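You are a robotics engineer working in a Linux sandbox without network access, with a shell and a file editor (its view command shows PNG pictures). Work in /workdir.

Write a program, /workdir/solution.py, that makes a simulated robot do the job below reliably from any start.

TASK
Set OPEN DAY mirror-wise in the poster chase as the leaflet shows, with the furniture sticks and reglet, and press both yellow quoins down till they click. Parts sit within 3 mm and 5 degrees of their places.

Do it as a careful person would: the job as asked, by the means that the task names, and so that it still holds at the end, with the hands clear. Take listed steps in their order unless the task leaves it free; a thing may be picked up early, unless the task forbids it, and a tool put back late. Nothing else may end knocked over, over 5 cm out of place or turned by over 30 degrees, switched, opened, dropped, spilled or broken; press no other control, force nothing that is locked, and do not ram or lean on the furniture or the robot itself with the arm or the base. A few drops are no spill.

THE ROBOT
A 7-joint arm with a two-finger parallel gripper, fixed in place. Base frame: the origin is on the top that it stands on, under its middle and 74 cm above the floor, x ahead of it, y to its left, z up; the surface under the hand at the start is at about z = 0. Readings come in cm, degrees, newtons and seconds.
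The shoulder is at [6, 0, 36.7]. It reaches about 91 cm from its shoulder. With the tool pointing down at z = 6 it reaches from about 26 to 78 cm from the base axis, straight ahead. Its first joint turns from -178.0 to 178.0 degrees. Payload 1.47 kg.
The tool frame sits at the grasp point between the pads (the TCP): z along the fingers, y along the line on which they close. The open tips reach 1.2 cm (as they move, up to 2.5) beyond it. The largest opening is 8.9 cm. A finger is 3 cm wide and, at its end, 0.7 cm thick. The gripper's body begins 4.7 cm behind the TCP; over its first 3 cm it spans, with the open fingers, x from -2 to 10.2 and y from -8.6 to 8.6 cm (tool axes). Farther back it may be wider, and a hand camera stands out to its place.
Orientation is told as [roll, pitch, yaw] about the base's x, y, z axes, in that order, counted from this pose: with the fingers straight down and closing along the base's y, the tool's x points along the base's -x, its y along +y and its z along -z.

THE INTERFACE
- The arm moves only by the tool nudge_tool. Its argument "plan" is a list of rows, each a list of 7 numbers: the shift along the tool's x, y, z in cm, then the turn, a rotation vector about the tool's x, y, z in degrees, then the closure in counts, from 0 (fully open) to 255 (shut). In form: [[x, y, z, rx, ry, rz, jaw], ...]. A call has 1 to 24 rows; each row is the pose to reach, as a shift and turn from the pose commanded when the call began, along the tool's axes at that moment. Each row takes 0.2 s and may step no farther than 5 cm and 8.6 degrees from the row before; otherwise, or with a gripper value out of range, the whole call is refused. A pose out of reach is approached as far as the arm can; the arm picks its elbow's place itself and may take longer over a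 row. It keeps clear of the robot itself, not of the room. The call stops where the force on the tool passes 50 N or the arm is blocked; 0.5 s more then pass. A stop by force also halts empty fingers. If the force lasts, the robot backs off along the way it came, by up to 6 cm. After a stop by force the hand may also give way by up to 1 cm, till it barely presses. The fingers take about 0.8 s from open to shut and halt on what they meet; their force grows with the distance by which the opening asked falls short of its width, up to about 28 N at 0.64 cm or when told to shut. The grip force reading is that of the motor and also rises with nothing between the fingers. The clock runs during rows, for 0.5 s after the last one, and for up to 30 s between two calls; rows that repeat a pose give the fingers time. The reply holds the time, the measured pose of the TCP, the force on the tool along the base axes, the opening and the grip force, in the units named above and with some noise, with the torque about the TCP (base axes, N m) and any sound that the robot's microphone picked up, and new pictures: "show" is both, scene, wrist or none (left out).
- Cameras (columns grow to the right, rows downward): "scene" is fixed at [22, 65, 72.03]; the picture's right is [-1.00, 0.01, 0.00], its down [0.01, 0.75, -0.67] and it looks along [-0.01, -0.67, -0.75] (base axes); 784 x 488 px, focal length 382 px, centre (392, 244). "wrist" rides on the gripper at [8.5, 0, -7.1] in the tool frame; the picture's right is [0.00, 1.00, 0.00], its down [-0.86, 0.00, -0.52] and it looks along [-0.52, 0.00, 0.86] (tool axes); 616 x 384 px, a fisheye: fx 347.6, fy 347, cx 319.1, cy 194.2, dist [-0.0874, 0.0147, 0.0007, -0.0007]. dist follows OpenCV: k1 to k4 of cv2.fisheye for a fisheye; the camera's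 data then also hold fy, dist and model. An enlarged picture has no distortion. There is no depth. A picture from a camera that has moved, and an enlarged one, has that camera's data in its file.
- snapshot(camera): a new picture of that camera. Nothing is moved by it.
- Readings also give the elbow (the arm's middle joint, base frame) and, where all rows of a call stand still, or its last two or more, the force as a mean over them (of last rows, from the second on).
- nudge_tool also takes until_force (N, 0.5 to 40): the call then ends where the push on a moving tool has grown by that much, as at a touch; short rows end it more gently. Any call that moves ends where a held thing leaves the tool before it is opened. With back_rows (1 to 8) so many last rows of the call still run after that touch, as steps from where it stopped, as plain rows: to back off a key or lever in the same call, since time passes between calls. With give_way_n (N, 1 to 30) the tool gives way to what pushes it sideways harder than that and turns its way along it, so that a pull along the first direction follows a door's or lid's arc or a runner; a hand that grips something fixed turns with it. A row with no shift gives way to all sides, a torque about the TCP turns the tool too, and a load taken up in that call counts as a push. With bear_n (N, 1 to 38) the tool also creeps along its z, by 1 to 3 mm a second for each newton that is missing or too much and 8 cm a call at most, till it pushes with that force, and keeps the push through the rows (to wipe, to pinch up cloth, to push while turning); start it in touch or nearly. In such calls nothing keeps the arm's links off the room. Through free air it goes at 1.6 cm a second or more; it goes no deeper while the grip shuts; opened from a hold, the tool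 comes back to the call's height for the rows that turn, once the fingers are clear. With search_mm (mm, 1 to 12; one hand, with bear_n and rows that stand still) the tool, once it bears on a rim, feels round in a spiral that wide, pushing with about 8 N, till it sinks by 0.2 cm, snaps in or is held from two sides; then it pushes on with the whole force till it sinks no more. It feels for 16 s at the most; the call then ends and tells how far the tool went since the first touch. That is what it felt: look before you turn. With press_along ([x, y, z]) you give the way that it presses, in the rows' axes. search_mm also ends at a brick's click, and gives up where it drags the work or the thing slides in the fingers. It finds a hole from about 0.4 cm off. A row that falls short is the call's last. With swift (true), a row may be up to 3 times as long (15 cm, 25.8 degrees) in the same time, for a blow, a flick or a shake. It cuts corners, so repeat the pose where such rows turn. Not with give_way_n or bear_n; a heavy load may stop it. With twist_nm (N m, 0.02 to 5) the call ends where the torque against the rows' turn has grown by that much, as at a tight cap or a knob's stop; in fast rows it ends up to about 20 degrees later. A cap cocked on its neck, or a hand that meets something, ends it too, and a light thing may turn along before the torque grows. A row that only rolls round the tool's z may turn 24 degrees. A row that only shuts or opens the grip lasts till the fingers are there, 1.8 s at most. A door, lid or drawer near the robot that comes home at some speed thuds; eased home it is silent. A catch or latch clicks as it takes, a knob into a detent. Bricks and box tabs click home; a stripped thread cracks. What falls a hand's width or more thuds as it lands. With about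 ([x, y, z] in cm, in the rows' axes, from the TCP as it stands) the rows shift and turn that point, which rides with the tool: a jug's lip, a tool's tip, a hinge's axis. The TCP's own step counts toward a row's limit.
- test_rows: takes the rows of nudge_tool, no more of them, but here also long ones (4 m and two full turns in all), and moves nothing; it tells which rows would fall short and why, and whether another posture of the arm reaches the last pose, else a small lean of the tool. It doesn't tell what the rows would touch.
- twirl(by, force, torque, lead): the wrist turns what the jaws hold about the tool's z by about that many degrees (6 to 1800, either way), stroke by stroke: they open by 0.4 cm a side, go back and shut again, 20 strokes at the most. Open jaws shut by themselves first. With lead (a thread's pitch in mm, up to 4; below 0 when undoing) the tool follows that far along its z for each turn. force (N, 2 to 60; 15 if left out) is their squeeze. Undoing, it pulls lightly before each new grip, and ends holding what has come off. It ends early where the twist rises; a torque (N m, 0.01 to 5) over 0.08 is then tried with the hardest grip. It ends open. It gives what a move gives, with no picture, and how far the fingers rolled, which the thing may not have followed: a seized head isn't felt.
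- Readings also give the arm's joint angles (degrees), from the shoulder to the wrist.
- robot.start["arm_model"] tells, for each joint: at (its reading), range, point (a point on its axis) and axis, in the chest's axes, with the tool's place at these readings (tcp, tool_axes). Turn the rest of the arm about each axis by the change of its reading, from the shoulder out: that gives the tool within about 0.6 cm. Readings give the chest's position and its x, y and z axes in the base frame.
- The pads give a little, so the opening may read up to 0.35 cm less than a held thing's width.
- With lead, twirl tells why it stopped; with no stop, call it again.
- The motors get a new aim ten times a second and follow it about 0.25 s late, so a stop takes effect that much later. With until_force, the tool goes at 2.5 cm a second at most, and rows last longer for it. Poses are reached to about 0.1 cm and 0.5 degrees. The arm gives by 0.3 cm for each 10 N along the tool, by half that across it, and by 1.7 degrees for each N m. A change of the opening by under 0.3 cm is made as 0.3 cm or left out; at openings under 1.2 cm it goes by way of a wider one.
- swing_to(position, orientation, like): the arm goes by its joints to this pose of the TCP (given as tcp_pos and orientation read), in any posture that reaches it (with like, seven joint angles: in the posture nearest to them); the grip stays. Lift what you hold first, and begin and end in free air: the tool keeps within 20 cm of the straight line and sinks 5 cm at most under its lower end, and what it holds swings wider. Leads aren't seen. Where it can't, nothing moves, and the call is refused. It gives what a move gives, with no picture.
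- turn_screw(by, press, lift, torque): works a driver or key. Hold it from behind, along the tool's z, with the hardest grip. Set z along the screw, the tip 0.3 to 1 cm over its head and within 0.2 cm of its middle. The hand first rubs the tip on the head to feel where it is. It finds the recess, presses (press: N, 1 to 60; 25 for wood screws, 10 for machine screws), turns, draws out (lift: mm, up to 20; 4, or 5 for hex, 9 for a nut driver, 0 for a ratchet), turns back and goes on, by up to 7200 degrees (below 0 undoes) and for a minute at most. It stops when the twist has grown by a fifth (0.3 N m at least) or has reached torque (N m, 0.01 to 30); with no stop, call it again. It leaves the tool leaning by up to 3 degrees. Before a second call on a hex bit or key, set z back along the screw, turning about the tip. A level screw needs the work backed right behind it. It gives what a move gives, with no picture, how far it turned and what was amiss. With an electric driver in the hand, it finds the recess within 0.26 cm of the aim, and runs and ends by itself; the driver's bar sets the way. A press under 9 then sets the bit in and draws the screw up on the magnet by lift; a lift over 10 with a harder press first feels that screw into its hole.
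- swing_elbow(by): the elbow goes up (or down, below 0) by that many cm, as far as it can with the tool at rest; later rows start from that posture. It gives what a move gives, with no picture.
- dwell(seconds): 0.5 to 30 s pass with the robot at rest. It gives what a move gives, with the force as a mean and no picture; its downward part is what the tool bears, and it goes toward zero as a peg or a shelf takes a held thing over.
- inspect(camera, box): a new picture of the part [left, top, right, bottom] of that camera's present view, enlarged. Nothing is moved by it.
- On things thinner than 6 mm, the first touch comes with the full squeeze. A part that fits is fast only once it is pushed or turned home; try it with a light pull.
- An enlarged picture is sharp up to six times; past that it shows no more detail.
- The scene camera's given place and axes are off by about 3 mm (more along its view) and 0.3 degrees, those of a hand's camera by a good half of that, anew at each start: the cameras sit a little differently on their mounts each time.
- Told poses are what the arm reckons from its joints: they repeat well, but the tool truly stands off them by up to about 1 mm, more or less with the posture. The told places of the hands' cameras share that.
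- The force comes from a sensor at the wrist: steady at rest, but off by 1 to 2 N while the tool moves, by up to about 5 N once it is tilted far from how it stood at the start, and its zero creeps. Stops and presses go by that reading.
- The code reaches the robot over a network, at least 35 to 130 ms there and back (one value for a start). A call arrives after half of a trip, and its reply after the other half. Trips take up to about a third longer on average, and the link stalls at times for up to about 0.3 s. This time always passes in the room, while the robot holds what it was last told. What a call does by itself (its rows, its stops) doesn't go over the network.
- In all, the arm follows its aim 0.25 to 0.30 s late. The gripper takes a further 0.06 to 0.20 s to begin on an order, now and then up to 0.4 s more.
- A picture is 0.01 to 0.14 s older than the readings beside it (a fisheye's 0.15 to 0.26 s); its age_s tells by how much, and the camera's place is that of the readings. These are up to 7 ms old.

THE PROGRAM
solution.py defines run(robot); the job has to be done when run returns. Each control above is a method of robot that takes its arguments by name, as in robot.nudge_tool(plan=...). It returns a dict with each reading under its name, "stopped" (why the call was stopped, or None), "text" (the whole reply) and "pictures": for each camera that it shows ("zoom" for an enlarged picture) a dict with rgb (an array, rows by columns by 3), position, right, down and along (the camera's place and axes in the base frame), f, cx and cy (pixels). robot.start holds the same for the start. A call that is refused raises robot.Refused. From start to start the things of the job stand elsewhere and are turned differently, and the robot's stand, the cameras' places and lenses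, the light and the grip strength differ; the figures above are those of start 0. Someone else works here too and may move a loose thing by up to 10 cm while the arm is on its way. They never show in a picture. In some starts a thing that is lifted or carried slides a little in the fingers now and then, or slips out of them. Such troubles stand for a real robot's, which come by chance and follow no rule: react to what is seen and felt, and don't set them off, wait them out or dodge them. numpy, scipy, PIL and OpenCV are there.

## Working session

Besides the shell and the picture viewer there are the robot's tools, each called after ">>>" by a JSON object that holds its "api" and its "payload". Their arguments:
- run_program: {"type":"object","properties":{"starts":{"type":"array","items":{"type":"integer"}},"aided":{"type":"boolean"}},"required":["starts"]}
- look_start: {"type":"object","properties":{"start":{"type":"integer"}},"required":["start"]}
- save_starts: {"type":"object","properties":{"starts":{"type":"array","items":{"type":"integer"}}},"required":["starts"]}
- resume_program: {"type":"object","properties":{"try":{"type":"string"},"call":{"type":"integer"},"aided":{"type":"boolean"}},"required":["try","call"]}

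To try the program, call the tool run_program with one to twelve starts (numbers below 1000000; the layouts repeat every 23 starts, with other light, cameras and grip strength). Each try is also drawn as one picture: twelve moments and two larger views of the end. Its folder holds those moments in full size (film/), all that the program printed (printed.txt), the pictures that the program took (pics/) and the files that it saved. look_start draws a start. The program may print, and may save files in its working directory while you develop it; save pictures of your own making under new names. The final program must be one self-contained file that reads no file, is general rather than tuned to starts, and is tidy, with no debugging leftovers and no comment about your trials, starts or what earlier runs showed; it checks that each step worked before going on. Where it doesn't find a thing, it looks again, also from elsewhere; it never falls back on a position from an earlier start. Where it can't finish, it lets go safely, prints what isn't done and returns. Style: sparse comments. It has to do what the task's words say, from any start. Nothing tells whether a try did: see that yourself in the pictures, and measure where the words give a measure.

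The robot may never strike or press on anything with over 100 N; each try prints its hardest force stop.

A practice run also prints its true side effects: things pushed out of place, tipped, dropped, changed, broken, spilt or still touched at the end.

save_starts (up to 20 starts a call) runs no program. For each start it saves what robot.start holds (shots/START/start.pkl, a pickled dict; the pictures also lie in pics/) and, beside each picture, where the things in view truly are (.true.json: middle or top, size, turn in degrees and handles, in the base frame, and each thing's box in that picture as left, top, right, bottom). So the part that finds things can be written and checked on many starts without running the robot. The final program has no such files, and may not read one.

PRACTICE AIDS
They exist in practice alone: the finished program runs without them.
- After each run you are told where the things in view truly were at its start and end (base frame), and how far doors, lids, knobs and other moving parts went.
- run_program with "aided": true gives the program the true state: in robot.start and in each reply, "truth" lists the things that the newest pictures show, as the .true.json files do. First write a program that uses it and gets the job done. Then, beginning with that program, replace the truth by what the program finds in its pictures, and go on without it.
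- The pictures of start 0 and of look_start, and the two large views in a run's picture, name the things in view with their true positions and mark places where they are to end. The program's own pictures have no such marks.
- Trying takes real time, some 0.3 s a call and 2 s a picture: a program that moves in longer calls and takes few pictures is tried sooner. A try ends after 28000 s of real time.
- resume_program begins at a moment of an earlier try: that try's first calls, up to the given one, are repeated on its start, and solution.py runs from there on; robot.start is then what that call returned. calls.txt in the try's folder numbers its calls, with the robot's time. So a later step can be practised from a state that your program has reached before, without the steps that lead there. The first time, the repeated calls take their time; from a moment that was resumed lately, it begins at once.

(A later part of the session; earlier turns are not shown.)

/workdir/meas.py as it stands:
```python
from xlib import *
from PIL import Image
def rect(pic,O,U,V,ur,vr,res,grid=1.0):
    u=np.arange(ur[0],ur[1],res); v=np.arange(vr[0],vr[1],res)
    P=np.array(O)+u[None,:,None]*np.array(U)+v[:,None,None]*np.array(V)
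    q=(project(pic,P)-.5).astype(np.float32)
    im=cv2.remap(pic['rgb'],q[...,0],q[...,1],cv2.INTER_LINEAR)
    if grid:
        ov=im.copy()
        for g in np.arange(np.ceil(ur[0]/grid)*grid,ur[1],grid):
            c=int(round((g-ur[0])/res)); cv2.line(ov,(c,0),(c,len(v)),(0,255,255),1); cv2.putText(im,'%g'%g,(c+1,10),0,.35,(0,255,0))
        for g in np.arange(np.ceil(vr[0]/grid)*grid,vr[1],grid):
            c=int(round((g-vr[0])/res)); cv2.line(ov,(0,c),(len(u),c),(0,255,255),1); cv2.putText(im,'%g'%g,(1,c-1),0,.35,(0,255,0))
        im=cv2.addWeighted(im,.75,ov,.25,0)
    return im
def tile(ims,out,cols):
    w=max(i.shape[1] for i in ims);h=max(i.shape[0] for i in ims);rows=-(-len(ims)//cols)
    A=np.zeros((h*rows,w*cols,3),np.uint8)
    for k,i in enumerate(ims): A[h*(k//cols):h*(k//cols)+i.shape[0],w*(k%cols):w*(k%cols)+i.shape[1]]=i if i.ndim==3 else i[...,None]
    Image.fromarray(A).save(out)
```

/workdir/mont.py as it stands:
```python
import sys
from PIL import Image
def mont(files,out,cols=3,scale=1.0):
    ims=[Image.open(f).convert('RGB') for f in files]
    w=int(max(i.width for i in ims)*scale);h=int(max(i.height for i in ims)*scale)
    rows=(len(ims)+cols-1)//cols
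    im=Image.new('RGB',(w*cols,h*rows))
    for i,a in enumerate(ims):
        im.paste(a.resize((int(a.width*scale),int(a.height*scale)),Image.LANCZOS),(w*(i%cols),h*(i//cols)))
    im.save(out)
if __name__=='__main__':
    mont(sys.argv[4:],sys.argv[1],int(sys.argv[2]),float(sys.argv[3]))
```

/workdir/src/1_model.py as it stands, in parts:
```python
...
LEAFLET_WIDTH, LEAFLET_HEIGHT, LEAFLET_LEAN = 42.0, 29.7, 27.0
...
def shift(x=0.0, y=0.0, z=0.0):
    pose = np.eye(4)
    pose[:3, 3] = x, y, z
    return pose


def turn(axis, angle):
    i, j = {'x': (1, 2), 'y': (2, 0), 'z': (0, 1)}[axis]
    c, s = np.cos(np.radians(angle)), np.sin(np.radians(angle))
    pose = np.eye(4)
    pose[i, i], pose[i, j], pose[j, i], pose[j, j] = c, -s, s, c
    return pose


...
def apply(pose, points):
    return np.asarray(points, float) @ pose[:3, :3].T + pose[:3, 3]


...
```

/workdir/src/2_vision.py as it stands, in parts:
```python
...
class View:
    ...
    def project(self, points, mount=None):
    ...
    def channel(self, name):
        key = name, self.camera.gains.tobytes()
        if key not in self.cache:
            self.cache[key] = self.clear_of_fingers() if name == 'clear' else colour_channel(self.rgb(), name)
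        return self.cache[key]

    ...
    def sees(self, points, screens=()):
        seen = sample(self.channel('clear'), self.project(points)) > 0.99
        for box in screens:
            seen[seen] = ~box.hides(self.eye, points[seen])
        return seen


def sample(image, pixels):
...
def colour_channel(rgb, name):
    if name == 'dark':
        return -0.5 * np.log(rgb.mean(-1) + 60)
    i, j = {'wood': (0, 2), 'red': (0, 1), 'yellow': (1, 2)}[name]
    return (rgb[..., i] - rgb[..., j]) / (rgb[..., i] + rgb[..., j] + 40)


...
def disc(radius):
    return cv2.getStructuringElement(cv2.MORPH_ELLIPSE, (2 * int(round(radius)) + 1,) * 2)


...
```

```bash
cd /workdir && cat src/2_vision.py; cat t_survey.py
```

```text
class Camera:
    """What has been learnt about the hand camera: its seat on the mount and its colour cast."""

    def __init__(self):
        self.mount = np.eye(4)
        self.gains = np.ones(3, np.float32)


class View:
    def __init__(self, picture, camera, hand, opening):
        self.picture, self.camera, self.hand, self.opening = picture, camera, hand, opening
        self.told = shift(*picture['position'])
        self.told[:3, :3] = np.array([picture['right'], picture['down'], picture['along']]).T
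        self.height, self.width = picture['rgb'].shape[:2]
        self.cache = {}

    @property
    def eye(self):
        return (self.told @ self.camera.mount)[:3, 3]

    def project(self, points, mount=None):
        pic = self.picture
        pose = self.told @ (self.camera.mount if mount is None else mount)
        d = (np.asarray(points, float) - pose[:3, 3]) @ pose[:3, :3]
        if pic.get('model') == 'fisheye':
            r = np.hypot(d[..., 0], d[..., 1]) + 1e-12
            angle = np.minimum(np.arctan2(r, d[..., 2]), 1.5)
            scale = angle * np.polyval([*pic['dist'][::-1], 1], angle ** 2) / r
        else:
            scale = 1 / np.maximum(d[..., 2], 0.5)
        return d[..., :2] * scale[..., None] * (pic['f'], pic.get('fy', pic['f'])) + (pic['cx'], pic['cy'])

    def channel(self, name):
        key = name, self.camera.gains.tobytes()
        if key not in self.cache:
            self.cache[key] = self.clear_of_fingers() if name == 'clear' else colour_channel(self.rgb(), name)
        return self.cache[key]

    def rgb(self):
        return cv2.GaussianBlur(self.picture['rgb'].astype(np.float32), (0, 0), 0.7) * self.camera.gains

    def clear_of_fingers(self):
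        mask = np.zeros((self.height, self.width), np.float32)
        mask[3:-3, 3:-3] = 1
        for box in finger_boxes(self.opening, self.hand):
            pixels = self.project(Box(box.pose, box.half + 0.08).skin(2.0))
            cv2.fillConvexPoly(mask, cv2.convexHull(np.clip(pixels, -2e4, 2e4).astype(np.int32)), 0)
        if self.picture.get('model') == 'fisheye':
            y, x = np.mgrid[:self.height, :self.width]
            mask[np.hypot(x - self.picture['cx'], y - self.picture['cy']) > 0.94 * self.picture['f']] = 0
        return mask

    def sees(self, points, screens=()):
        seen = sample(self.channel('clear'), self.project(points)) > 0.99
        for box in screens:
            seen[seen] = ~box.hides(self.eye, points[seen])
        return seen


def sample(image, pixels):
    grid = np.clip(pixels - 0.5, -9, 3e4).astype(np.float32)
    flat = grid.ndim == 2
    if grid.size == 0:
        return np.zeros(grid.shape[:-1], np.float32)
    values = cv2.remap(image, grid[None] if flat else grid, None, cv2.INTER_LINEAR)
    return values[0] if flat else values


def colour_channel(rgb, name):
    if name == 'dark':
        return -0.5 * np.log(rgb.mean(-1) + 60)
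    i, j = {'wood': (0, 2), 'red': (0, 1), 'yellow': (1, 2)}[name]
    return (rgb[..., i] - rgb[..., j]) / (rgb[..., i] + rgb[..., j] + 40)


def colour_masks(rgb):
    warm = colour_channel(rgb, 'wood') > 0.15
    red = warm & (colour_channel(rgb, 'red') > 0.19) & (colour_channel(rgb, 'yellow') < 0.2)
    yellow = warm & (colour_channel(rgb, 'yellow') > 0.33)
    return {'wood': warm & ~red & ~yellow, 'red': red, 'yellow': yellow, 'any': warm}


def disc(radius):
    return cv2.getStructuringElement(cv2.MORPH_ELLIPSE, (2 * int(round(radius)) + 1,) * 2)


class Grid:
    """A level raster in the base frame, with rows along y."""

    def __init__(self, low, high, z, step):
        self.low, self.z, self.step = np.array(low[:2], float), z, step
        x, y = np.meshgrid(np.arange(low[0], high[0], step), np.arange(low[1], high[1], step))
        self.points = np.stack([x, y, np.full_like(x, z)], -1)
        self.shape = x.shape

    @classmethod
    def around(cls, middle, radius, z, step):
        radius = np.ceil(radius / step) * step
        return cls(np.array(middle[:2]) - radius, np.array(middle[:2]) + radius + step / 2, z, step)

    def cells(self, points):
        return (np.asarray(points)[..., :2] - self.low) / self.step

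    def polygon(self, points):
        return np.round(self.cells(points) * 16).astype(np.int32)

    def fill(self, points):
        mask = np.zeros(self.shape, np.uint8)
        return cv2.fillConvexPoly(mask, cv2.convexHull(self.polygon(points)), 1, shift=4)

    def picture(self, view):
        rgb = view.rgb()
        pixels_a_cell = view.picture['f'] * self.step / norm(view.eye - self.points.mean((0, 1)))
        if pixels_a_cell > 3:
            rgb = cv2.GaussianBlur(rgb, (0, 0), 0.25 * pixels_a_cell)
        return sample(rgb, view.project(self.points))

    def mosaic(self, views, screens=()):
        """The median colour of each cell over the views that see it, and how many do."""
        seen = np.array([view.sees(self.points, screens) for view in views])
        stack = np.sort(np.where(seen[..., None], [self.picture(view) for view in views], np.float32(999)), 0)
        count = seen.sum(0)
        middle = [np.take_along_axis(stack, np.maximum(i, 0)[None, ..., None], 0)[0]
                  for i in ((count - 1) // 2, count // 2)]
        return np.where(count[..., None] > 0, (middle[0] + middle[1]) / 2, 0).astype(np.float32), count


def outline(shape, eye):
    """The edges that show from eye, as (channel, points, directions, outward normals)."""
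    points, directions, one, other = shape.edges
    sight = unit(eye - points)
    rim = ((sight * one).sum(1) > 0) != ((sight * other).sum(1) > 0)
    groups = [(shape.colour, points[rim], directions[rim], unit(one + other)[rim])]
    if shape.glyph and eye[2] > shape.size[2]:
        points, directions = shape.strokes
        into_glyph = np.cross([0, 0, 1], directions)
        facing = ((eye - points) * into_glyph).sum(1) < 0
        points = points - np.outer(facing, [0, 0, RELIEF])
        behind = eye + (points - eye) * ((eye[2] - shape.top) / (eye[2] - points[:, 2]))[:, None]
        keep = (abs(behind - 0.15 * into_glyph)[:, :2] < shape.size[:2] / 2 - 0.05).all(1)
        name, rim_points, rim_directions, normals = groups[0]
        over = eye + (rim_points - eye) * ((eye[2] - shape.size[2] / 2) / (eye[2] - rim_points[:, 2]))[:, None]
        loop = shape.glyph[0][:, :2].astype(np.float32)
        bare = np.array([cv2.pointPolygonTest(loop, (float(x), float(y)), True) < -0.12 for x, y, _ in over])
        groups = [(name, rim_points[bare], rim_directions[bare], normals[bare]),
                  (name, points[keep], directions[keep], into_glyph[keep])]
    return groups


def rectangle_edges(x0, x1, y0, y1, z, inset=0.0):
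    corners = np.array([(x0, y0, z), (x1, y0, z), (x1, y1, z), (x0, y1, z)])
    rows = [(p, unit(b - a), np.cross(unit(b - a), [0, 0, 1]))
            for a, b in zip(corners, np.roll(corners, -1, 0))
            for p in along(a + inset * unit(b - a), b - inset * unit(b - a), 24)]
    return np.array(rows).transpose(1, 0, 2)


CHASE_MARKS = np.concatenate([rectangle_edges(*mark, RIM + 0.02) for mark in RED_MARKS], 1)
CHASE_OUTSIDE = rectangle_edges(-OUTER[0], OUTER[0], -OUTER[1], OUTER[1], RIM - 0.05, 0.8)
CHASE_FLOOR = rectangle_edges(-INNER[0], INNER[0], -INNER[1], INNER[1], FLOOR, 0.6)


def chase_outline(eye):
    points, _, normals = CHASE_OUTSIDE
    far = ((eye - points) * normals).sum(1) < 0
    points, directions, normals = CHASE_FLOOR
    shown = ((eye - points) * normals).sum(1) < 0
    return [('red', *CHASE_MARKS), ('dark', *CHASE_OUTSIDE[:, far]),
            ('dark', points[shown], directions[shown], -normals[shown])]


def find_edges(view, edges_from, pose, reach, screens):
    """For each model edge point in sight: the nearby pixel where its channel falls off outward."""
    found = []
    for name, points, directions, normals in edges_from(apply(inv(pose), view.eye)):
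        seen = view.sees(apply(pose, points), screens)
        points, directions, normals = points[seen], directions[seen], normals[seen]
        if not len(points):
            continue
        world = apply(pose, points)
        pixels = view.project(world)
        tangent = unit(view.project(apply(pose, points + 0.01 * directions)) - pixels)
        outward = tangent[:, ::-1] * (1, -1)
        outward *= np.sign(((view.project(apply(pose, points + 0.01 * normals)) - pixels) * outward).sum(1))[:, None]
        size = norm(world - view.eye, axis=1) / view.picture['f']
        stride = max(0.5, 0.012 / size.mean())
        span = int(max(reach / size.mean(), 2.5) / stride) + 1
        steps = np.arange(-span - 4, span + 5) * stride
        lines = pixels[:, None] + outward[:, None] * steps[:, None]
        profile = np.mean([sample(view.channel(name), lines + tangent[:, None] * k * stride)
                           for k in (-6, -3, 0, 3, 6)], 0)
        fall = cv2.filter2D(profile, -1, np.float32([[1, 2, 3, 2, 0, -2, -3, -2, -1]]) / 8)
        fall *= cv2.erode(sample(view.channel('clear'), lines), np.ones((1, 9))) > 0.99
        fall, steps = fall[:, 4:-4], steps[4:-4]
        best = (fall * (1 - 0.3 * (steps / steps[-1]) ** 2))[:, 1:-1].argmax(1) + 1
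        before, peak, after = (fall[np.arange(len(best)), best + k] for k in (-1, 0, 1))
        good = (peak > 0.035) & (peak >= before) & (peak >= after)
        offset = steps[best] + stride * np.clip(0.5 * (before - after) / (before - 2 * peak + after - 1e-9), -1, 1)
        found.append((points, pixels + outward * offset[:, None], outward * size[:, None], good))
    return [np.concatenate(column) for column in zip(*found)]


def solve(misses, start, spread, noise):
    """Robust least squares, with each unknown expected within its spread of zero."""
    x = start.copy()
    for _ in range(4):
        r = misses(x)
        slope = np.stack([(misses(x + 1e-3 * spread * e) - r) / 1e-3 for e in np.eye(len(x))], 1)
        weighted = slope.T / (1 + (r / noise) ** 2) / max(noise, 0.06) ** 2
        x -= spread * np.linalg.solve(weighted @ slope + np.eye(len(x)), weighted @ r + x / spread)
    return x


LYING = (1.0, 1.0, 0.01, 0.02, 0.02, 10.0)
LOOSE = (1.0, 1.0, 0.5, 10.0, 10.0, 10.0)


def fit(views, edges_from, pose, spread=LYING, reaches=(0.4, 0.2, 0.1), screens=(), axes=np.eye(4)):
    """Moves a model onto its edges; returns the pose and the share of its edges that agree."""
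    frame = axes.copy()
    frame[:3, 3] = pose[:3, 3]
    rest = inv(frame) @ pose
    x, share = np.zeros(6), 0.0
    for reach in reaches:
        matches = [(view, find_edges(view, edges_from, frame @ twist(x) @ rest, reach, screens)) for view in views]
        matches = [(view, match) for view, match in matches if match]
        if sum(match[3].sum() for _, match in matches) < 8:
            return pose, 0.0

        def misses(six):
            moved = frame @ twist(six) @ rest
            return np.concatenate([((view.project(apply(moved, points)) - pixels) * outward).sum(1)[good]
                                   for view, (points, pixels, outward, good) in matches])

        x = solve(misses, x, np.array(spread), reach / 4)
        share = (abs(misses(x)) < 0.06).sum() / sum(len(match[3]) for _, match in matches)
    return frame @ twist(x) @ rest, share


def fit_part(views, shape, pose, **options):
    return fit(views, lambda eye: outline(shape, eye), pose, **options)


def calibrate(camera, views, chase):
    """Finds the camera's true seat and the chase's pose from views of the chase from several sides."""
    x, share = np.zeros(12), 0.0
    spread = np.array([1, 1, 0.01, 0.01, 0.01, 5, 0.1, 0.1, 0.15, 0.06, 0.06, 0.06])
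    for reach in (0.7, 0.35, 0.15, 0.08):
        pose = chase @ twist(x[:6])
        matches = [(view, find_edges(view, chase_outline, pose, reach, chase_walls(pose))) for view in views]
        matches = [(view, match) for view, match in matches if match]
        if not matches:
            break

        def misses(values):
            moved, mount = chase @ twist(values[:6]), twist(values[6:])
            return np.concatenate([((view.project(apply(moved, points), mount) - pixels) * outward).sum(1)[good]
                                   for view, (points, pixels, outward, good) in matches])

        x = solve(misses, x, spread, reach / 3)
        camera.mount = twist(x[6:])
        share = (abs(misses(x)) < 0.06).sum() / sum(len(match[3]) for _, match in matches)
    return chase @ twist(x[:6]), share


def stencil(shape, pose, eye, grid):
    """The part cast from eye onto the grid: 1 where its colour shows, -1 on its glyph, less round it."""
    def cast(points):
        ray = apply(pose, points) - eye
        return eye + ray * ((grid.z - eye[2]) / ray[:, 2:])

    body = grid.fill(cast(shape.corners))
    image = 1.6 * body.astype(np.float32) - 0.6 * cv2.dilate(body, disc(0.45 / grid.step)).astype(np.float32)
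    if shape.glyph and apply(inv(pose), eye)[2] > shape.size[2]:
        cv2.fillPoly(image, [grid.polygon(cast(loop)) for loop in shape.glyph], -1, shift=4)
    return image


def evidence(view, grid, screens):
    """For each colour: 1 where it shows, -1 where it does not and 0 where the view is blocked."""
    seen = view.sees(grid.points, screens)
    return {name: np.where(seen, 2.0 * mask - 1, 0).astype(np.float32)
            for name, mask in colour_masks(grid.picture(view)).items()}


def likeness(view, shape, pose, screens=()):
    grid = Grid.around(pose[:3, 3], shape.radius + 2, pose[2, 3], 0.05)
    model = stencil(shape, pose, view.eye, grid)
    used = model != 0
    points, model = grid.points[used][None, ::2], model[used][::2]
    seen = view.sees(points, screens)[0]
    colour = colour_masks(sample(view.rgb(), view.project(points))[0])[shape.colour]
    return (model * (2.0 * colour - 1))[seen].sum() / max(abs(model[seen]).sum(), 0.6 * abs(model).sum())


def recognise(view, spot, radius, guesses, screens=(), ground=0.0):
    """Tries (shape, rest) guesses within radius of spot; returns (score, shape, pose), the best first."""
    step, z = 0.15, ground + 1.2
    fields, rough = {}, []
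    for shape, rest in guesses:
        span = np.ceil(shape.radius + 1.5)
        if span not in fields:
            grid = Grid.around(spot, radius + span, z, step)
            fields[span] = Grid.around(spot, span, z, step), grid, evidence(view, grid, screens)
        window, grid, field = fields[span]
        if (field[shape.colour] > 0).sum() * step ** 2 < 2:
            continue
        half_turn = any(np.allclose(turn('z', 180) @ rest, rest @ alike) for alike in shape.alike)
        tries = []
        for yaw in np.arange(0, 180 if half_turn else 360, 3 if shape.kind == 'stick' else 7.5):
            pose = shape.resting(turn('z', yaw) @ rest, spot[0], spot[1], ground)
            model = stencil(shape, pose, view.eye, window)
            _, score, _, cell = cv2.minMaxLoc(cv2.matchTemplate(field[shape.colour], model, cv2.TM_CCORR))
            tries.append((score / abs(model).sum(), yaw, shift(*grid.low + step * np.array(cell) - window.low) @ pose))
        best = max(tries, key=lambda t: t[0])
        rough.append((best[0], shape, best[2]))
        if not half_turn:
            other = max((t for t in tries if abs(wrap(t[1] - best[1])) > 120), key=lambda t: t[0])
            rough.append((other[0], shape, other[2]))
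    results = []
    for _, shape, pose in sorted(rough, key=lambda t: -t[0])[:6]:
        pose, share = fit_part([view], shape, pose, screens=screens)
        results.append((0.7 * likeness(view, shape, pose, screens) + 0.3 * share, shape, pose))
    return sorted(results, key=lambda t: -t[0])


def warm_spots(view, middle, radius, screens):
    """The middles and sizes of the part-coloured patches round a place, the nearest first."""
    grid = Grid.around(middle, radius, 1.2, 0.15)
    warm = (evidence(view, grid, screens)['any'] > 0).astype(np.uint8)
    warm = cv2.morphologyEx(cv2.morphologyEx(warm, cv2.MORPH_CLOSE, disc(4)), cv2.MORPH_OPEN, disc(1))
    _, _, stats, centres = cv2.connectedComponentsWithStats(warm)
    spots = [(grid.low + centre * grid.step, area)
             for centre, area in zip(centres[1:], stats[1:, cv2.CC_STAT_AREA] * grid.step ** 2) if 2.5 < area < 120]
    return sorted(spots, key=lambda spot: norm(spot[0] - middle[:2]))


def chase_guesses(views, grid, screens):
    """Likely poses of the chase: a dark frame with two red marks."""
    rgb, count = grid.mosaic(views, screens)
    grey = (count > 0) & (abs(colour_channel(rgb, 'wood')) < 0.12)
    if not grey.any():
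        return []
    dark = colour_channel(rgb, 'dark')
    usual = np.median(dark[grey])
    dark = np.clip(np.where(grey, dark - usual, 0), -0.15, 0.3).astype(np.float32)
    red = np.clip(colour_channel(rgb, 'red') - 1.5 * abs(colour_channel(rgb, 'yellow')) - 0.05, 0, 0.15)
    window = Grid.around((0, 0), 17, RIM, grid.step)
    tries = []
    for yaw in range(0, 360, 3):
        x, y, _ = np.moveaxis(apply(turn('z', -yaw), window.points), -1, 0)
        out = np.maximum(abs(x) - OUTER[0], abs(y) - OUTER[1])
        frame, beside = (out < 0) & (out > -2.2), ((out > 0.8) & (out < 2)) | ((out < -3) & (out > -4))
        marks = sum((x > a) & (x < b) & (y > c) & (y < d) for a, b, c, d in RED_MARKS)
        score = sum(cv2.matchTemplate(image, model.astype(np.float32), cv2.TM_CCORR) for image, model in
                    ((dark, frame / frame.sum() - beside / beside.sum()), (red, marks / marks.sum())))
        _, best, _, cell = cv2.minMaxLoc(score)
        tries.append((best, shift(*grid.low + grid.step * np.array(cell) - window.low) @ turn('z', yaw)))
    return [pose for _, pose in sorted(tries, key=lambda t: -t[0])[:3]]


def balance_colours(camera, views):
    """Sets the gains so that the table top is neutral; returns its brightness."""
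    grid = Grid((15, -60), (80, 60), 0.0, 1.0)
    brightness = 120.0
    for tolerance in (0.13, 0.06, 0.04):
        rgb, _ = grid.mosaic(views, ROBOT_STAND)
        light = rgb.mean(-1)
        table = (abs(colour_channel(rgb, 'wood')) < tolerance) & (light > 55) & (light < 185)
        if table.any():
            colour = np.median(rgb[table] / light[table, None], 0)
            camera.gains = (camera.gains / colour).astype(np.float32)
            brightness = np.median(light[table])
    return brightness


def find_leaflet(views, brightness):
    """The pose of the leaning white board on which the views agree, or None."""
    whites = []
    for view in views:
        rgb = view.rgb()
        white = (rgb.mean(-1) > 1.3 * brightness) & (abs(colour_channel(rgb, 'wood') - 0.07) < 0.07)
        whites.append(cv2.morphologyEx(white.astype(np.float32), cv2.MORPH_CLOSE, disc(5)))
    slope = np.tan(np.radians(LEAFLET_LEAN))

    def whiteness(points):
        seen = np.array([view.sees(points) for view in views])
        votes = np.array([sample(white, view.project(points)) for view, white in zip(views, whites)])
        return (((votes * seen).sum(0) / (seen.sum(0) + 0.3)) ** 2).astype(np.float32)

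    def board(half_width, heights):
        x, z = np.meshgrid(half_width, heights)
        return np.stack([x, z * slope, z], -1).reshape(-1, 3)

    layers = {z: Grid((-50, -110), (130, 110), z, 1.0) for z in (1.0, 7.0, 13.0, 19.0, 25.0)}
    fields = {z: whiteness(grid.points) for z, grid in layers.items()}
    window = Grid.around((0, 0), 26, 0.0, 1.0)
    tries = []
    for yaw in range(0, 360, 5):
        score = 0
        for z, field in fields.items():
            line = window.fill(apply(turn('z', yaw), board([-20, 20], [z]))).astype(np.float32)
            score = score + cv2.matchTemplate(field, line / line.sum(), cv2.TM_CCORR) / len(fields)
        _, best, _, cell = cv2.minMaxLoc(score)
        tries.append((best, shift(*layers[1.0].low + np.array(cell) - window.low) @ turn('z', yaw)))
    best, pose = max(tries, key=lambda t: t[0])
    if best < 0.2:
        return None

    across, up = np.linspace(-20, 20, 21), np.linspace(1, 25.5, 13)
    inside = np.r_[board(across, [0.4, 1, 25.5, 26.1]), board([-20.5, -19.5, 19.5, 20.5], up)]
    outside = np.r_[board(across, [-1, -0.4, 26.9, 27.5]), board([-22.5, -21.5, 21.5, 22.5], up)]
    for step in (2, 2, 1, 1, 0.5, 0.5, 0.25):
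        poses = [pose @ shift(step * x, step * y) @ turn('z', 2 * step * a)
                 for x, y, a in itertools.product((0, -1, 1), repeat=3)]
        contrast = (whiteness(np.array([apply(p, inside) for p in poses])).mean(1)
                    - whiteness(np.array([apply(p, outside) for p in poses])).mean(1))
        pose = poses[contrast.argmax()]
    return pose


class TableMap:
    """Where the table is, where it is bare, and where something part-coloured lies on it."""

    def __init__(self, views, brightness, screens):
        self.grid = grid = Grid((-30, -100), (110, 100), 1.0, 0.4)
        rgb, count = grid.mosaic(views, screens)
        light = rgb.mean(-1) / brightness
        grey = (abs(colour_channel(rgb, 'wood')) < 0.045) & (light > 0.5) & (light < 1.45)
        grey = cv2.morphologyEx(grey.astype(np.uint8), cv2.MORPH_OPEN, disc(2))
        _, labels, stats, _ = cv2.connectedComponentsWithStats(cv2.dilate(grey, disc(4)))
        if len(stats) < 2:
            raise Trouble('the table is not in sight')
        self.bare = (labels == 1 + stats[1:, cv2.CC_STAT_AREA].argmax()) & (grey > 0)
        self.inland = cv2.distanceTransform(grid.fill(grid.points[self.bare]), cv2.DIST_L2, 3) * grid.step
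        self.warm = (colour_channel(rgb, 'wood') > 0.14) & (self.inland > 1.0) & (light > 0.4)
        self.covered = ~self.bare & (self.inland > 1.0) & (count > 0)

    def margin(self, points):
        """How far points lie from the table's edge."""
        return sample(self.inland, self.grid.cells(points) + 0.5)

    def near(self, boxes, margin):
        mask = np.zeros(self.grid.shape, np.uint8)
        for box in boxes:
            mask |= self.grid.fill(box.corners())
        return cv2.dilate(mask, disc(margin / self.grid.step)) > 0

    def strangers(self, known):
        """Tall boxes round whatever else stands on the table, such as ink tins."""
        rest = (self.covered & ~self.near(known, 3.5)).astype(np.uint8)
        loops, _ = cv2.findContours(cv2.morphologyEx(rest, cv2.MORPH_OPEN, disc(6)),
                                    cv2.RETR_EXTERNAL, cv2.CHAIN_APPROX_SIMPLE)
        boxes = []
        for centre, size, angle in map(cv2.minAreaRect, loops):
            place = self.grid.low + np.array(centre) * self.grid.step
            boxes.append(Box(shift(*place, 4.5) @ turn('z', angle), np.r_[np.array(size) * self.grid.step / 2, 4.5]))
        return boxes


import pickle,json,time,sys
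exec(open('src/1_model.py').read()+open('src/2_vision.py').read())
from meas import tile
np.set_printoptions(suppress=True,precision=2,linewidth=150)
def mk(p,cam):
    h=np.eye(4);h[:3,:3]=p['R'];h[:3,3]=p['p']; return View(p,cam,h,p['w'])
if __name__=='__main__':
  ims=[]
  for s in(2,5,13,17,18,20):
    cam=Camera(); V=[mk(p,cam) for p in pickle.load(open(f'runs/009_start{s}/pics.pkl','rb'))]
    t=time.time(); b=balance_colours(cam,V); t1=time.time(); L=find_leaflet(V,b); t2=time.time()
    scr=ROBOT_STAND+leaflet_boxes(L)
    C=chase_guesses(V,Grid((0,-75),(90,75),RIM,.3),scr); t3=time.time()
    M=TableMap(V,b,scr); t4=time.time()
    print(s,cam.gains,round(b),'leaf',apply(L,[0,9.65,0]),round(bearing(L[:,0])),'chase',C[0][:2,3],round(bearing(C[0][:,0])),np.diff([t,t1,t2,t3,t4]))
    im=np.dstack([M.warm*255,M.bare*120+(M.inland>0)*40,M.covered*200]).astype(np.uint8)
    for bx in M.strangers(scr+chase_walls(C[0]))+scr: cv2.polylines(im,[cv2.convexHull(M.grid.polygon(bx.corners()))],True,(255,255,0),1,shift=4)
    ims.append(im[::-1])
  tile(ims,'my/a.png',3)
```

```bash
cd /workdir && cat xlib.py && tail -20 solution.py && cat meas.py && cat > /tmp/v.py <<'E'
import pickle,sys
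sys.path.insert(0,'/workdir')
from meas import tile
ims=[]
for s in (2,13):
    P=pickle.load(open(f'runs/009_start{s}/pics.pkl','rb'))
    ims+=[P[i]['rgb'] for i in (0,1,8,9)]
for s in (5,):
    P=pickle.load(open(f'runs/009_start{s}/pics.pkl','rb'))
    ims+=[P[i]['rgb'] for i in (5,6,7,8)]
tile(ims,'my/a.png',3)
E
python3 /tmp/v.py
```

```text
import numpy as np, time, pickle, cv2
from scipy.spatial.transform import Rotation as Rot
R0=np.diag([-1.,1,-1])
def Rz(a): return Rot.from_euler('z',a,degrees=True).as_matrix()
def Ry(a): return Rot.from_euler('y',a,degrees=True).as_matrix()
def Rx(a): return Rot.from_euler('x',a,degrees=True).as_matrix()
def tool(az,lean=0,roll=0):
    # az: direction of the tool's x (camera side); lean>0 tips point toward az
    return Rz(az+180)@R0@Ry(lean)@Rx(roll)
def rpy(R): return Rot.from_matrix(R@R0).as_euler('xyz',degrees=True)
class X:
    def __init__(s,robot):
        s.r=robot; s.jaw=0; s.take(robot.start); s.pics=[]
    def take(s,r):
        s.last=r
        if 'tcp_pos' in r:
            s.p=np.array(r['tcp_pos']); s.R=Rot.from_euler('xyz',r['orientation'],degrees=True).as_matrix()@R0; s.q=r['joint angles']; s.w=r['gripper_width']
        return r
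    def rows(s,p,R,step=4,ang=8):
        d=s.R.T@(np.array(p,float)-s.p); w=Rot.from_matrix(s.R.T@R).as_rotvec(degrees=True)
        n=max(1,int(np.ceil(max(np.linalg.norm(d)/step,np.linalg.norm(w)/ang))))
        return [[*map(float,d*k/n),*map(float,w*k/n),s.jaw] for k in range(1,n+1)]
    def go(s,p=None,R=None,jaw=None,step=4,ang=8,**kw):
        p=s.p.copy() if p is None else p; R=s.R if R is None else R
        if jaw is not None: s.jaw=jaw
        for _ in range(4):
            rows=s.rows(p,R,step,ang)
            r=s.take(s.r.nudge_tool(plan=rows[:24],**kw))
            if len(rows)<=24 or r['stopped']: break
        return r
    def swing(s,p,R,like=None):
        kw={} if like is None else {'like':[float(a) for a in like]}
        return s.take(s.r.swing_to(position=[float(a) for a in p],orientation=[float(a) for a in rpy(R)],**kw))
    def snap(s,cam='wrist',box=None,tag=''):
        r=s.r.snapshot(camera=cam) if box is None else s.r.inspect(camera=cam,box=[int(b) for b in box])
        pic=dict(list(r['pictures'].values())[0]); pic.update(p=s.p.copy(),R=s.R.copy(),w=s.w,tag=tag,cam=cam,box=box,truth=r.get('truth'),q=s.q)
        s.pics.append(pic); return pic
    def save(s): pickle.dump(s.pics,open('pics.pkl','wb'))
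def project(pic,P):
    P=np.asarray(P,float); d=(P-pic['position'])@np.array([pic['right'],pic['down'],pic['along']]).T
    if pic.get('model')=='fisheye':
        r=np.hypot(d[...,0],d[...,1])+1e-12; t=np.arctan2(r,d[...,2]); k=pic['dist']
        td=t*(1+k[0]*t**2+k[1]*t**4+k[2]*t**6+k[3]*t**8); s=td/r
    else: s=1/d[...,2]
    return np.stack([pic['f']*d[...,0]*s+pic['cx'],pic.get('fy',pic['f'])*d[...,1]*s+pic['cy']],-1)
    if pic.get('model')=='fisheye':
        r=np.hypot(d[...,0],d[...,1])+1e-12; t=np.arctan2(r,d[...,2]); k=pic['dist']
        td=t*(1+k[0]*t**2+k[1]*t**4+k[2]*t**6+k[3]*t**8); s=td/r
    else: s=1/d[...,2]
    return np.stack([pic['f']*d[...,0]*s+pic['cx'],pic.get('fy',pic['f'])*d[...,1]*s+pic['cy']],-1)
def run(robot):
    x=X(robot)
    x.go([x.p[0],x.p[1],42],jaw=250)
    a0=np.degrees(np.arctan2(x.p[1],x.p[0]-6))
    at=lambda az,r:[6+r*np.cos(np.radians(az)),r*np.sin(np.radians(az)),40]
    x.swing(at(a0,40),tool(a0,15),[a0,-20,0,130,0,55,0])
    s=1 if a0<0 else -1
    for az,r,lean in [(a*s,36,12) for a in(-70,-35,0,35,70)]+[(a*s,44,50) for a in(55,28,0,-28,-55)]:
        n=int(abs(az-a0)//36)
        for k in range(n): a=a0+(az-a0)*(k+1)/(n+1); x.go(at(a,r),tool(a,lean))
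        a0=az
        r=x.go(at(az,r),tool(az,lean)); x.snap(tag='survey')
        if r['stopped']: print(r['stopped'])
    print(x.q)
    x.save()
from xlib import *
from PIL import Image
def rect(pic,O,U,V,ur,vr,res,grid=1.0):
    u=np.arange(ur[0],ur[1],res); v=np.arange(vr[0],vr[1],res)
    P=np.array(O)+u[None,:,None]*np.array(U)+v[:,None,None]*np.array(V)
    q=(project(pic,P)-.5).astype(np.float32)
    im=cv2.remap(pic['rgb'],q[...,0],q[...,1],cv2.INTER_LINEAR)
    if grid:
        ov=im.copy()
        for g in np.arange(np.ceil(ur[0]/grid)*grid,ur[1],grid):
            c=int(round((g-ur[0])/res)); cv2.line(ov,(c,0),(c,len(v)),(0,255,255),1); cv2.putText(im,'%g'%g,(c+1,10),0,.35,(0,255,0))
        for g in np.arange(np.ceil(vr[0]/grid)*grid,vr[1],grid):
            c=int(round((g-vr[0])/res)); cv2.line(ov,(0,c),(len(u),c),(0,255,255),1); cv2.putText(im,'%g'%g,(1,c-1),0,.35,(0,255,0))
        im=cv2.addWeighted(im,.75,ov,.25,0)
    return im
def tile(ims,out,cols):
    w=max(i.shape[1] for i in ims);h=max(i.shape[0] for i in ims);rows=-(-len(ims)//cols)
    A=np.zeros((h*rows,w*cols,3),np.uint8)
    for k,i in enumerate(ims): A[h*(k//cols):h*(k//cols)+i.shape[0],w*(k%cols):w*(k%cols)+i.shape[1]]=i if i.ndim==3 else i[...,None]
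    Image.fromarray(A).save(out)
```

View /workdir/my/a.png

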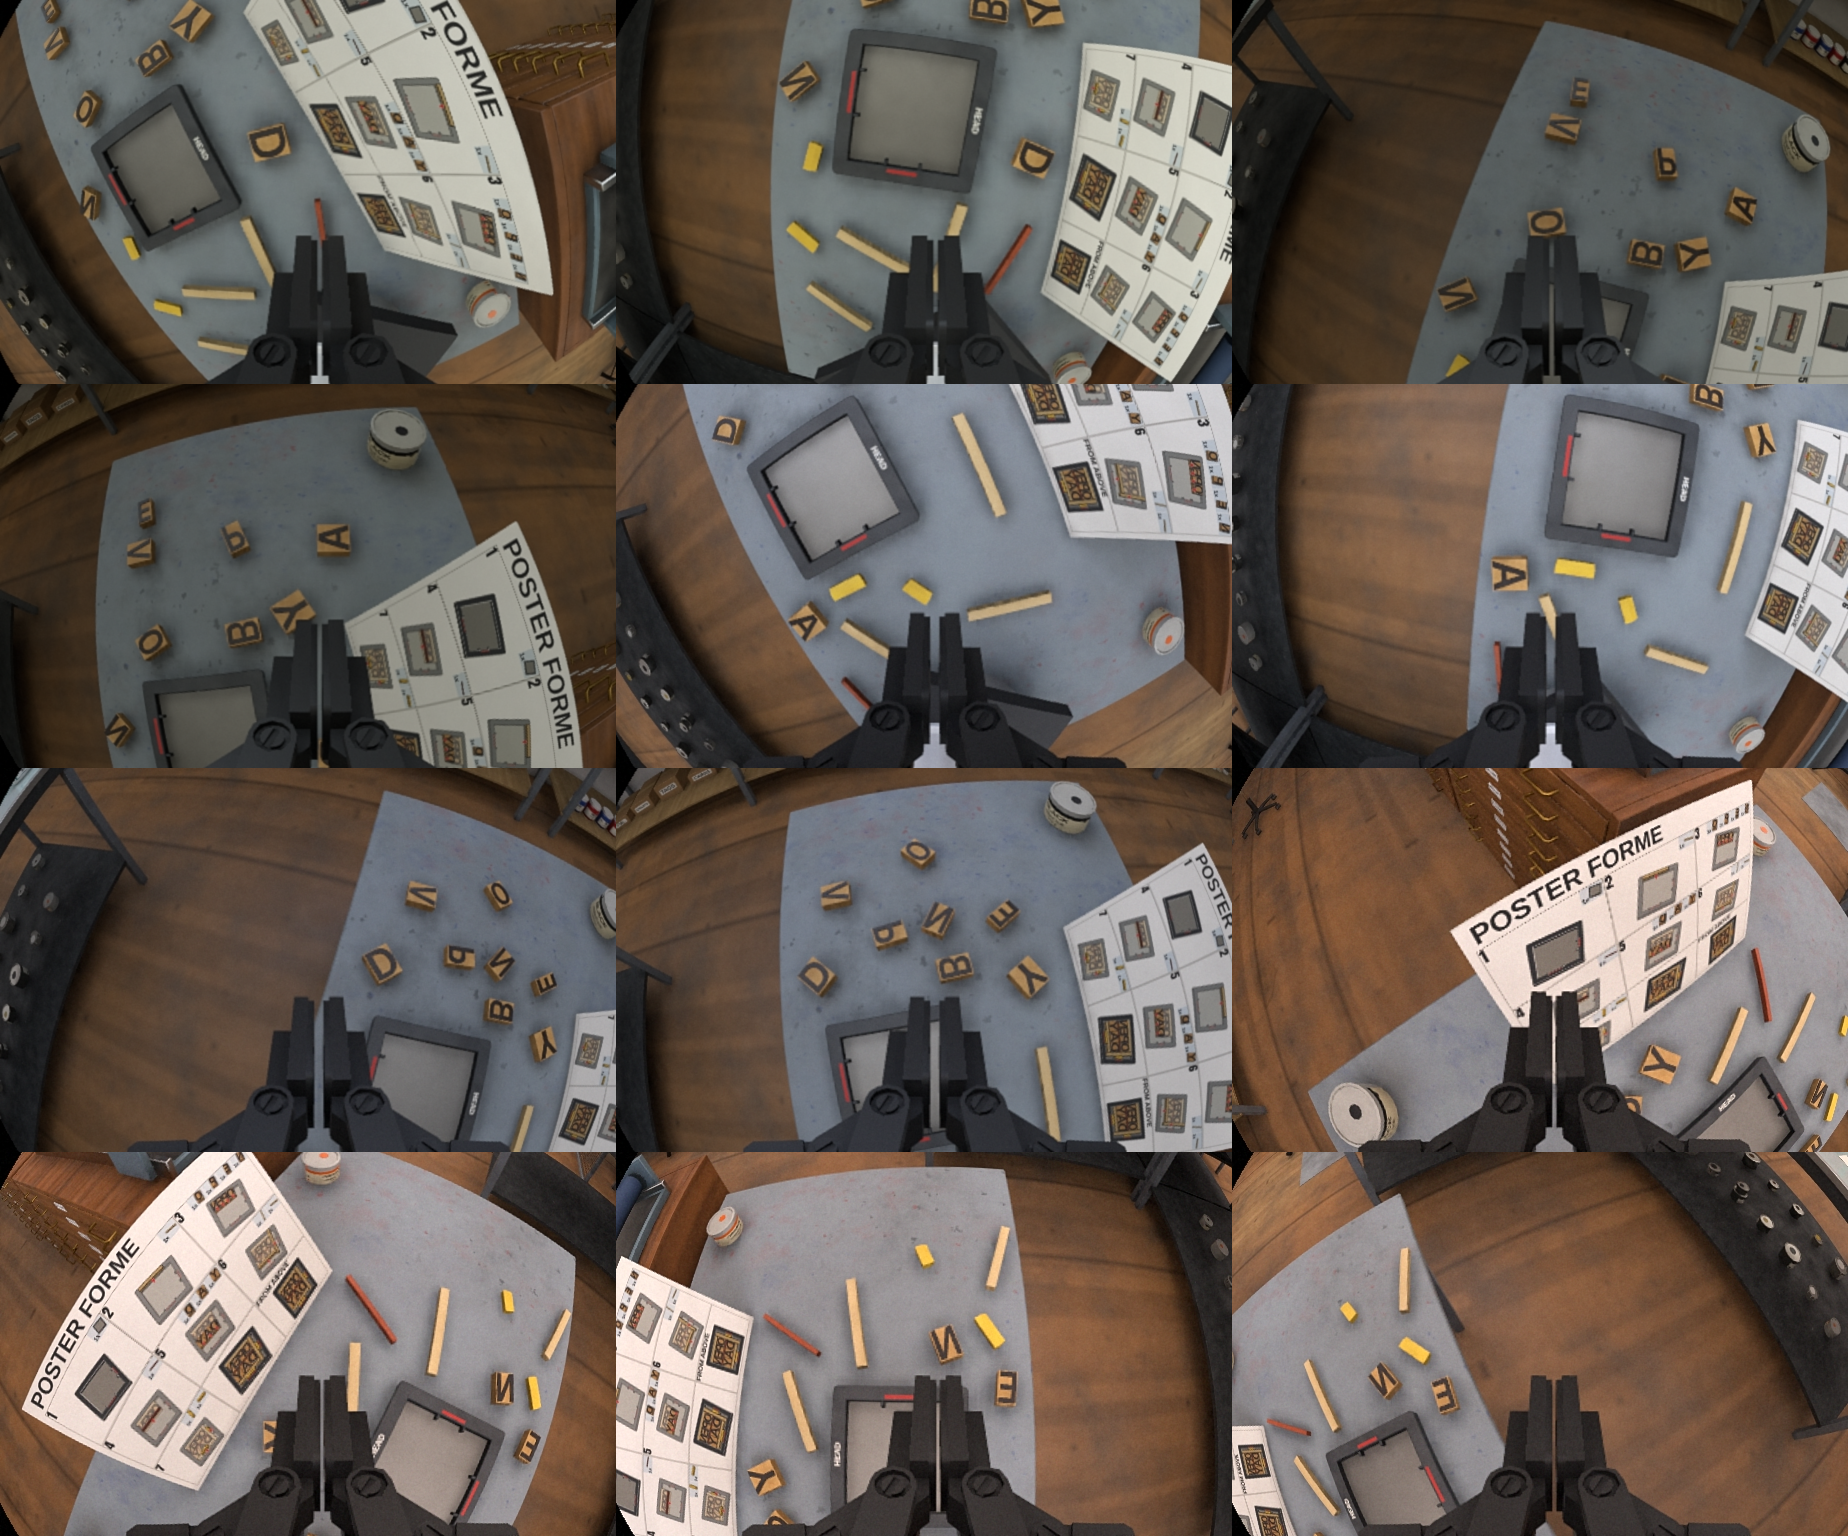

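View /workdir/start0/pics/000_scene.png

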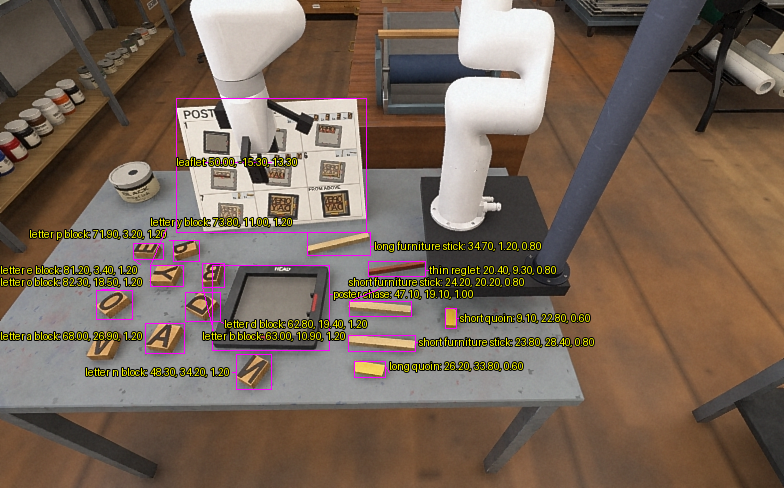

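```bash
cd /workdir && python3 - <<'E'
s=open('src/2_vision.py').read()
a=s.index('def find_leaflet'); b=s.index('class TableMap')
new='''def paper_rays(view):
    """Sight lines through the view, and for each 1 if it meets the largest white patch, else -1."""
    rgb, clear = view.rgb(), view.channel('clear') > 0
    light, tint = rgb.mean(-1), colour_channel(rgb, 'wood')
    table = clear & (abs(tint) < 0.03) & (light > 45)
    white = clear & (light > 1.3 * np.median(light[table]) if table.any() else False) & (abs(tint - 0.07) < 0.07)
    white = cv2.morphologyEx(cv2.morphologyEx(white.astype(np.uint8), cv2.MORPH_CLOSE, disc(3)), cv2.MORPH_OPEN, disc(2))
    paper = np.full(light.shape, -1, np.float32)
    loops, _ = cv2.findContours(white, cv2.RETR_EXTERNAL, cv2.CHAIN_APPROX_SIMPLE)
    cv2.fillPoly(paper, [loop for loop in loops if cv2.contourArea(loop) > 4000], 1)
    a, b = np.mgrid[-0.9:0.9:0.035, -0.55:0.55:0.035].reshape(2, -1)
    angle = np.hypot(a, b)
    rays = np.c_[a * np.sinc(angle / np.pi), b * np.sinc(angle / np.pi), np.cos(angle)] @ view.told[:3, :3].T
    rays = rays[view.sees(view.eye + rays)]
    return np.tile(view.eye, (len(rays), 1)), rays, sample(paper, view.project(view.eye + rays))


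def find_leaflet(views):
    """The pose of the leaning board whose outline best covers the white in all views, or None."""
    eyes, rays, votes = (np.concatenate(column).astype(np.float32) for column in zip(*map(paper_rays, views)))

    def trials(yaw, depths):
        axes = (turn('z', yaw) @ turn('x', -LEAFLET_LEAN))[:3, :3].astype(np.float32)
        (ex, ey, ez), (rx, ry, rz) = (eyes @ axes).T, (rays @ axes).T
        ahead = ry > 0.1
        ex, ey, ez, rx, ry, rz, weights = (column[ahead] for column in (ex, ey, ez, rx, ry, rz, votes))
        for depth in depths:
            _, plane, foot = apply(turn('x', LEAFLET_LEAN), [0, depth, 0])
            way = (plane - ey) / ry
            across, up = ex + way * rx, ez + way * rz - foot
            hit = (way > 0) & (up > 0) & (up < LEAFLET_HEIGHT) & (abs(across) < 120)
            strips = np.bincount((2 * across[hit] + 240).astype(int), weights[hit], 480)
            sums = np.convolve(strips, np.ones(int(2 * LEAFLET_WIDTH)), 'same')
            yield sums.max(), yaw, depth, sums.argmax() / 2 - 120

    best = max(t for yaw in range(0, 360, 8) for t in trials(yaw, range(-60, 91, 4)))
    for step in (1.0, 0.3):
        steps = step * np.arange(-5, 6)
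        best = max(t for yaw in best[1] + 1.5 * steps for t in trials(yaw, best[2] + steps))
    score, yaw, depth, across = best
    return turn('z', yaw) @ shift(across, depth) if score > 150 else None


'''
open('src/2_vision.py','w').write(s[:a]+new+s[b:])
E
sed -i 's/find_leaflet(V,b)/find_leaflet(V)/' t_survey.py && python3 t_survey.py && python3 - <<'E'
import json,glob
for s in (2,5,13,17,18,20):
    for f in glob.glob(f'/workdir/shots/{s}/pics/*scene*.true.json'):
        d=json.load(open(f))
        d=d if isinstance(d,list) else d.get('things',d)
        for t in d:
            if 'leaflet' in str(t.get('name','')): print(s,t)
E
python3 mont.py my/a.png 4 0.55 $(for i in 1 2 3 4 5 6 8 9 10 11 12 13 14 15 16 17; do ls shots/$i/pics/*scene.png; done)
```

```text
2 [1.05 0.98 0.98] 104 leaf [ 10.36 -42.14   0.  ] 140 chase [ 39.3 -19.5] 135 [0.38 0.29 1.35 0.87]
5 [0.99 1.02 1.  ] 138 leaf [52.03 44.48  0.  ] -3 chase [50.1  5.1] 0 [0.3  0.26 1.2  0.86]
13 [1.07 1.01 0.93] 127 leaf [ -1.9  -62.94   0.  ] 133 chase [ 34.2 -31.8] 138 [0.3  0.26 1.22 0.85]
17 [1.07 1.02 0.92] 124 leaf [59.78  6.33  0.  ] -136 chase [33.6 30.9] -135 [0.3  0.26 1.18 0.83]
18 [1.01 0.99 1.  ] 119 leaf [ 42.26 -26.58   0.  ] -178 chase [47.1 11.1] 9 [0.3  0.26 1.17 0.83]
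20 [0.97 0.98 1.05] 134 leaf [ 48.27 -28.61   0.  ] -178 chase [47.7  8.4] 174 [0.3  0.26 1.2  0.85]
13 {'name': 'leaflet', 'centre': [5.4, -59.8, 13.3], 'size': [42.0, 19.3, 26.5], 'yaw': 134.0, 'tilt': 0, 'foot_top_z': [0.0, 26.5], 'box': [314, 170, 448, 296]}
17 {'name': 'leaflet', 'centre': [59.3, 7.6, 13.3], 'size': [42.0, 19.3, 26.5], 'yaw': -138.0, 'tilt': 0, 'foot_top_z': [0.0, 26.5], 'box': [243, 66, 410, 208]}
18 {'name': 'leaflet', 'centre': [41.7, -24.6, 13.3], 'size': [42.0, 19.3, 26.5], 'yaw': -177.0, 'tilt': 0, 'foot_top_z': [0.0, 26.5], 'box': [260, 88, 447, 230]}
```

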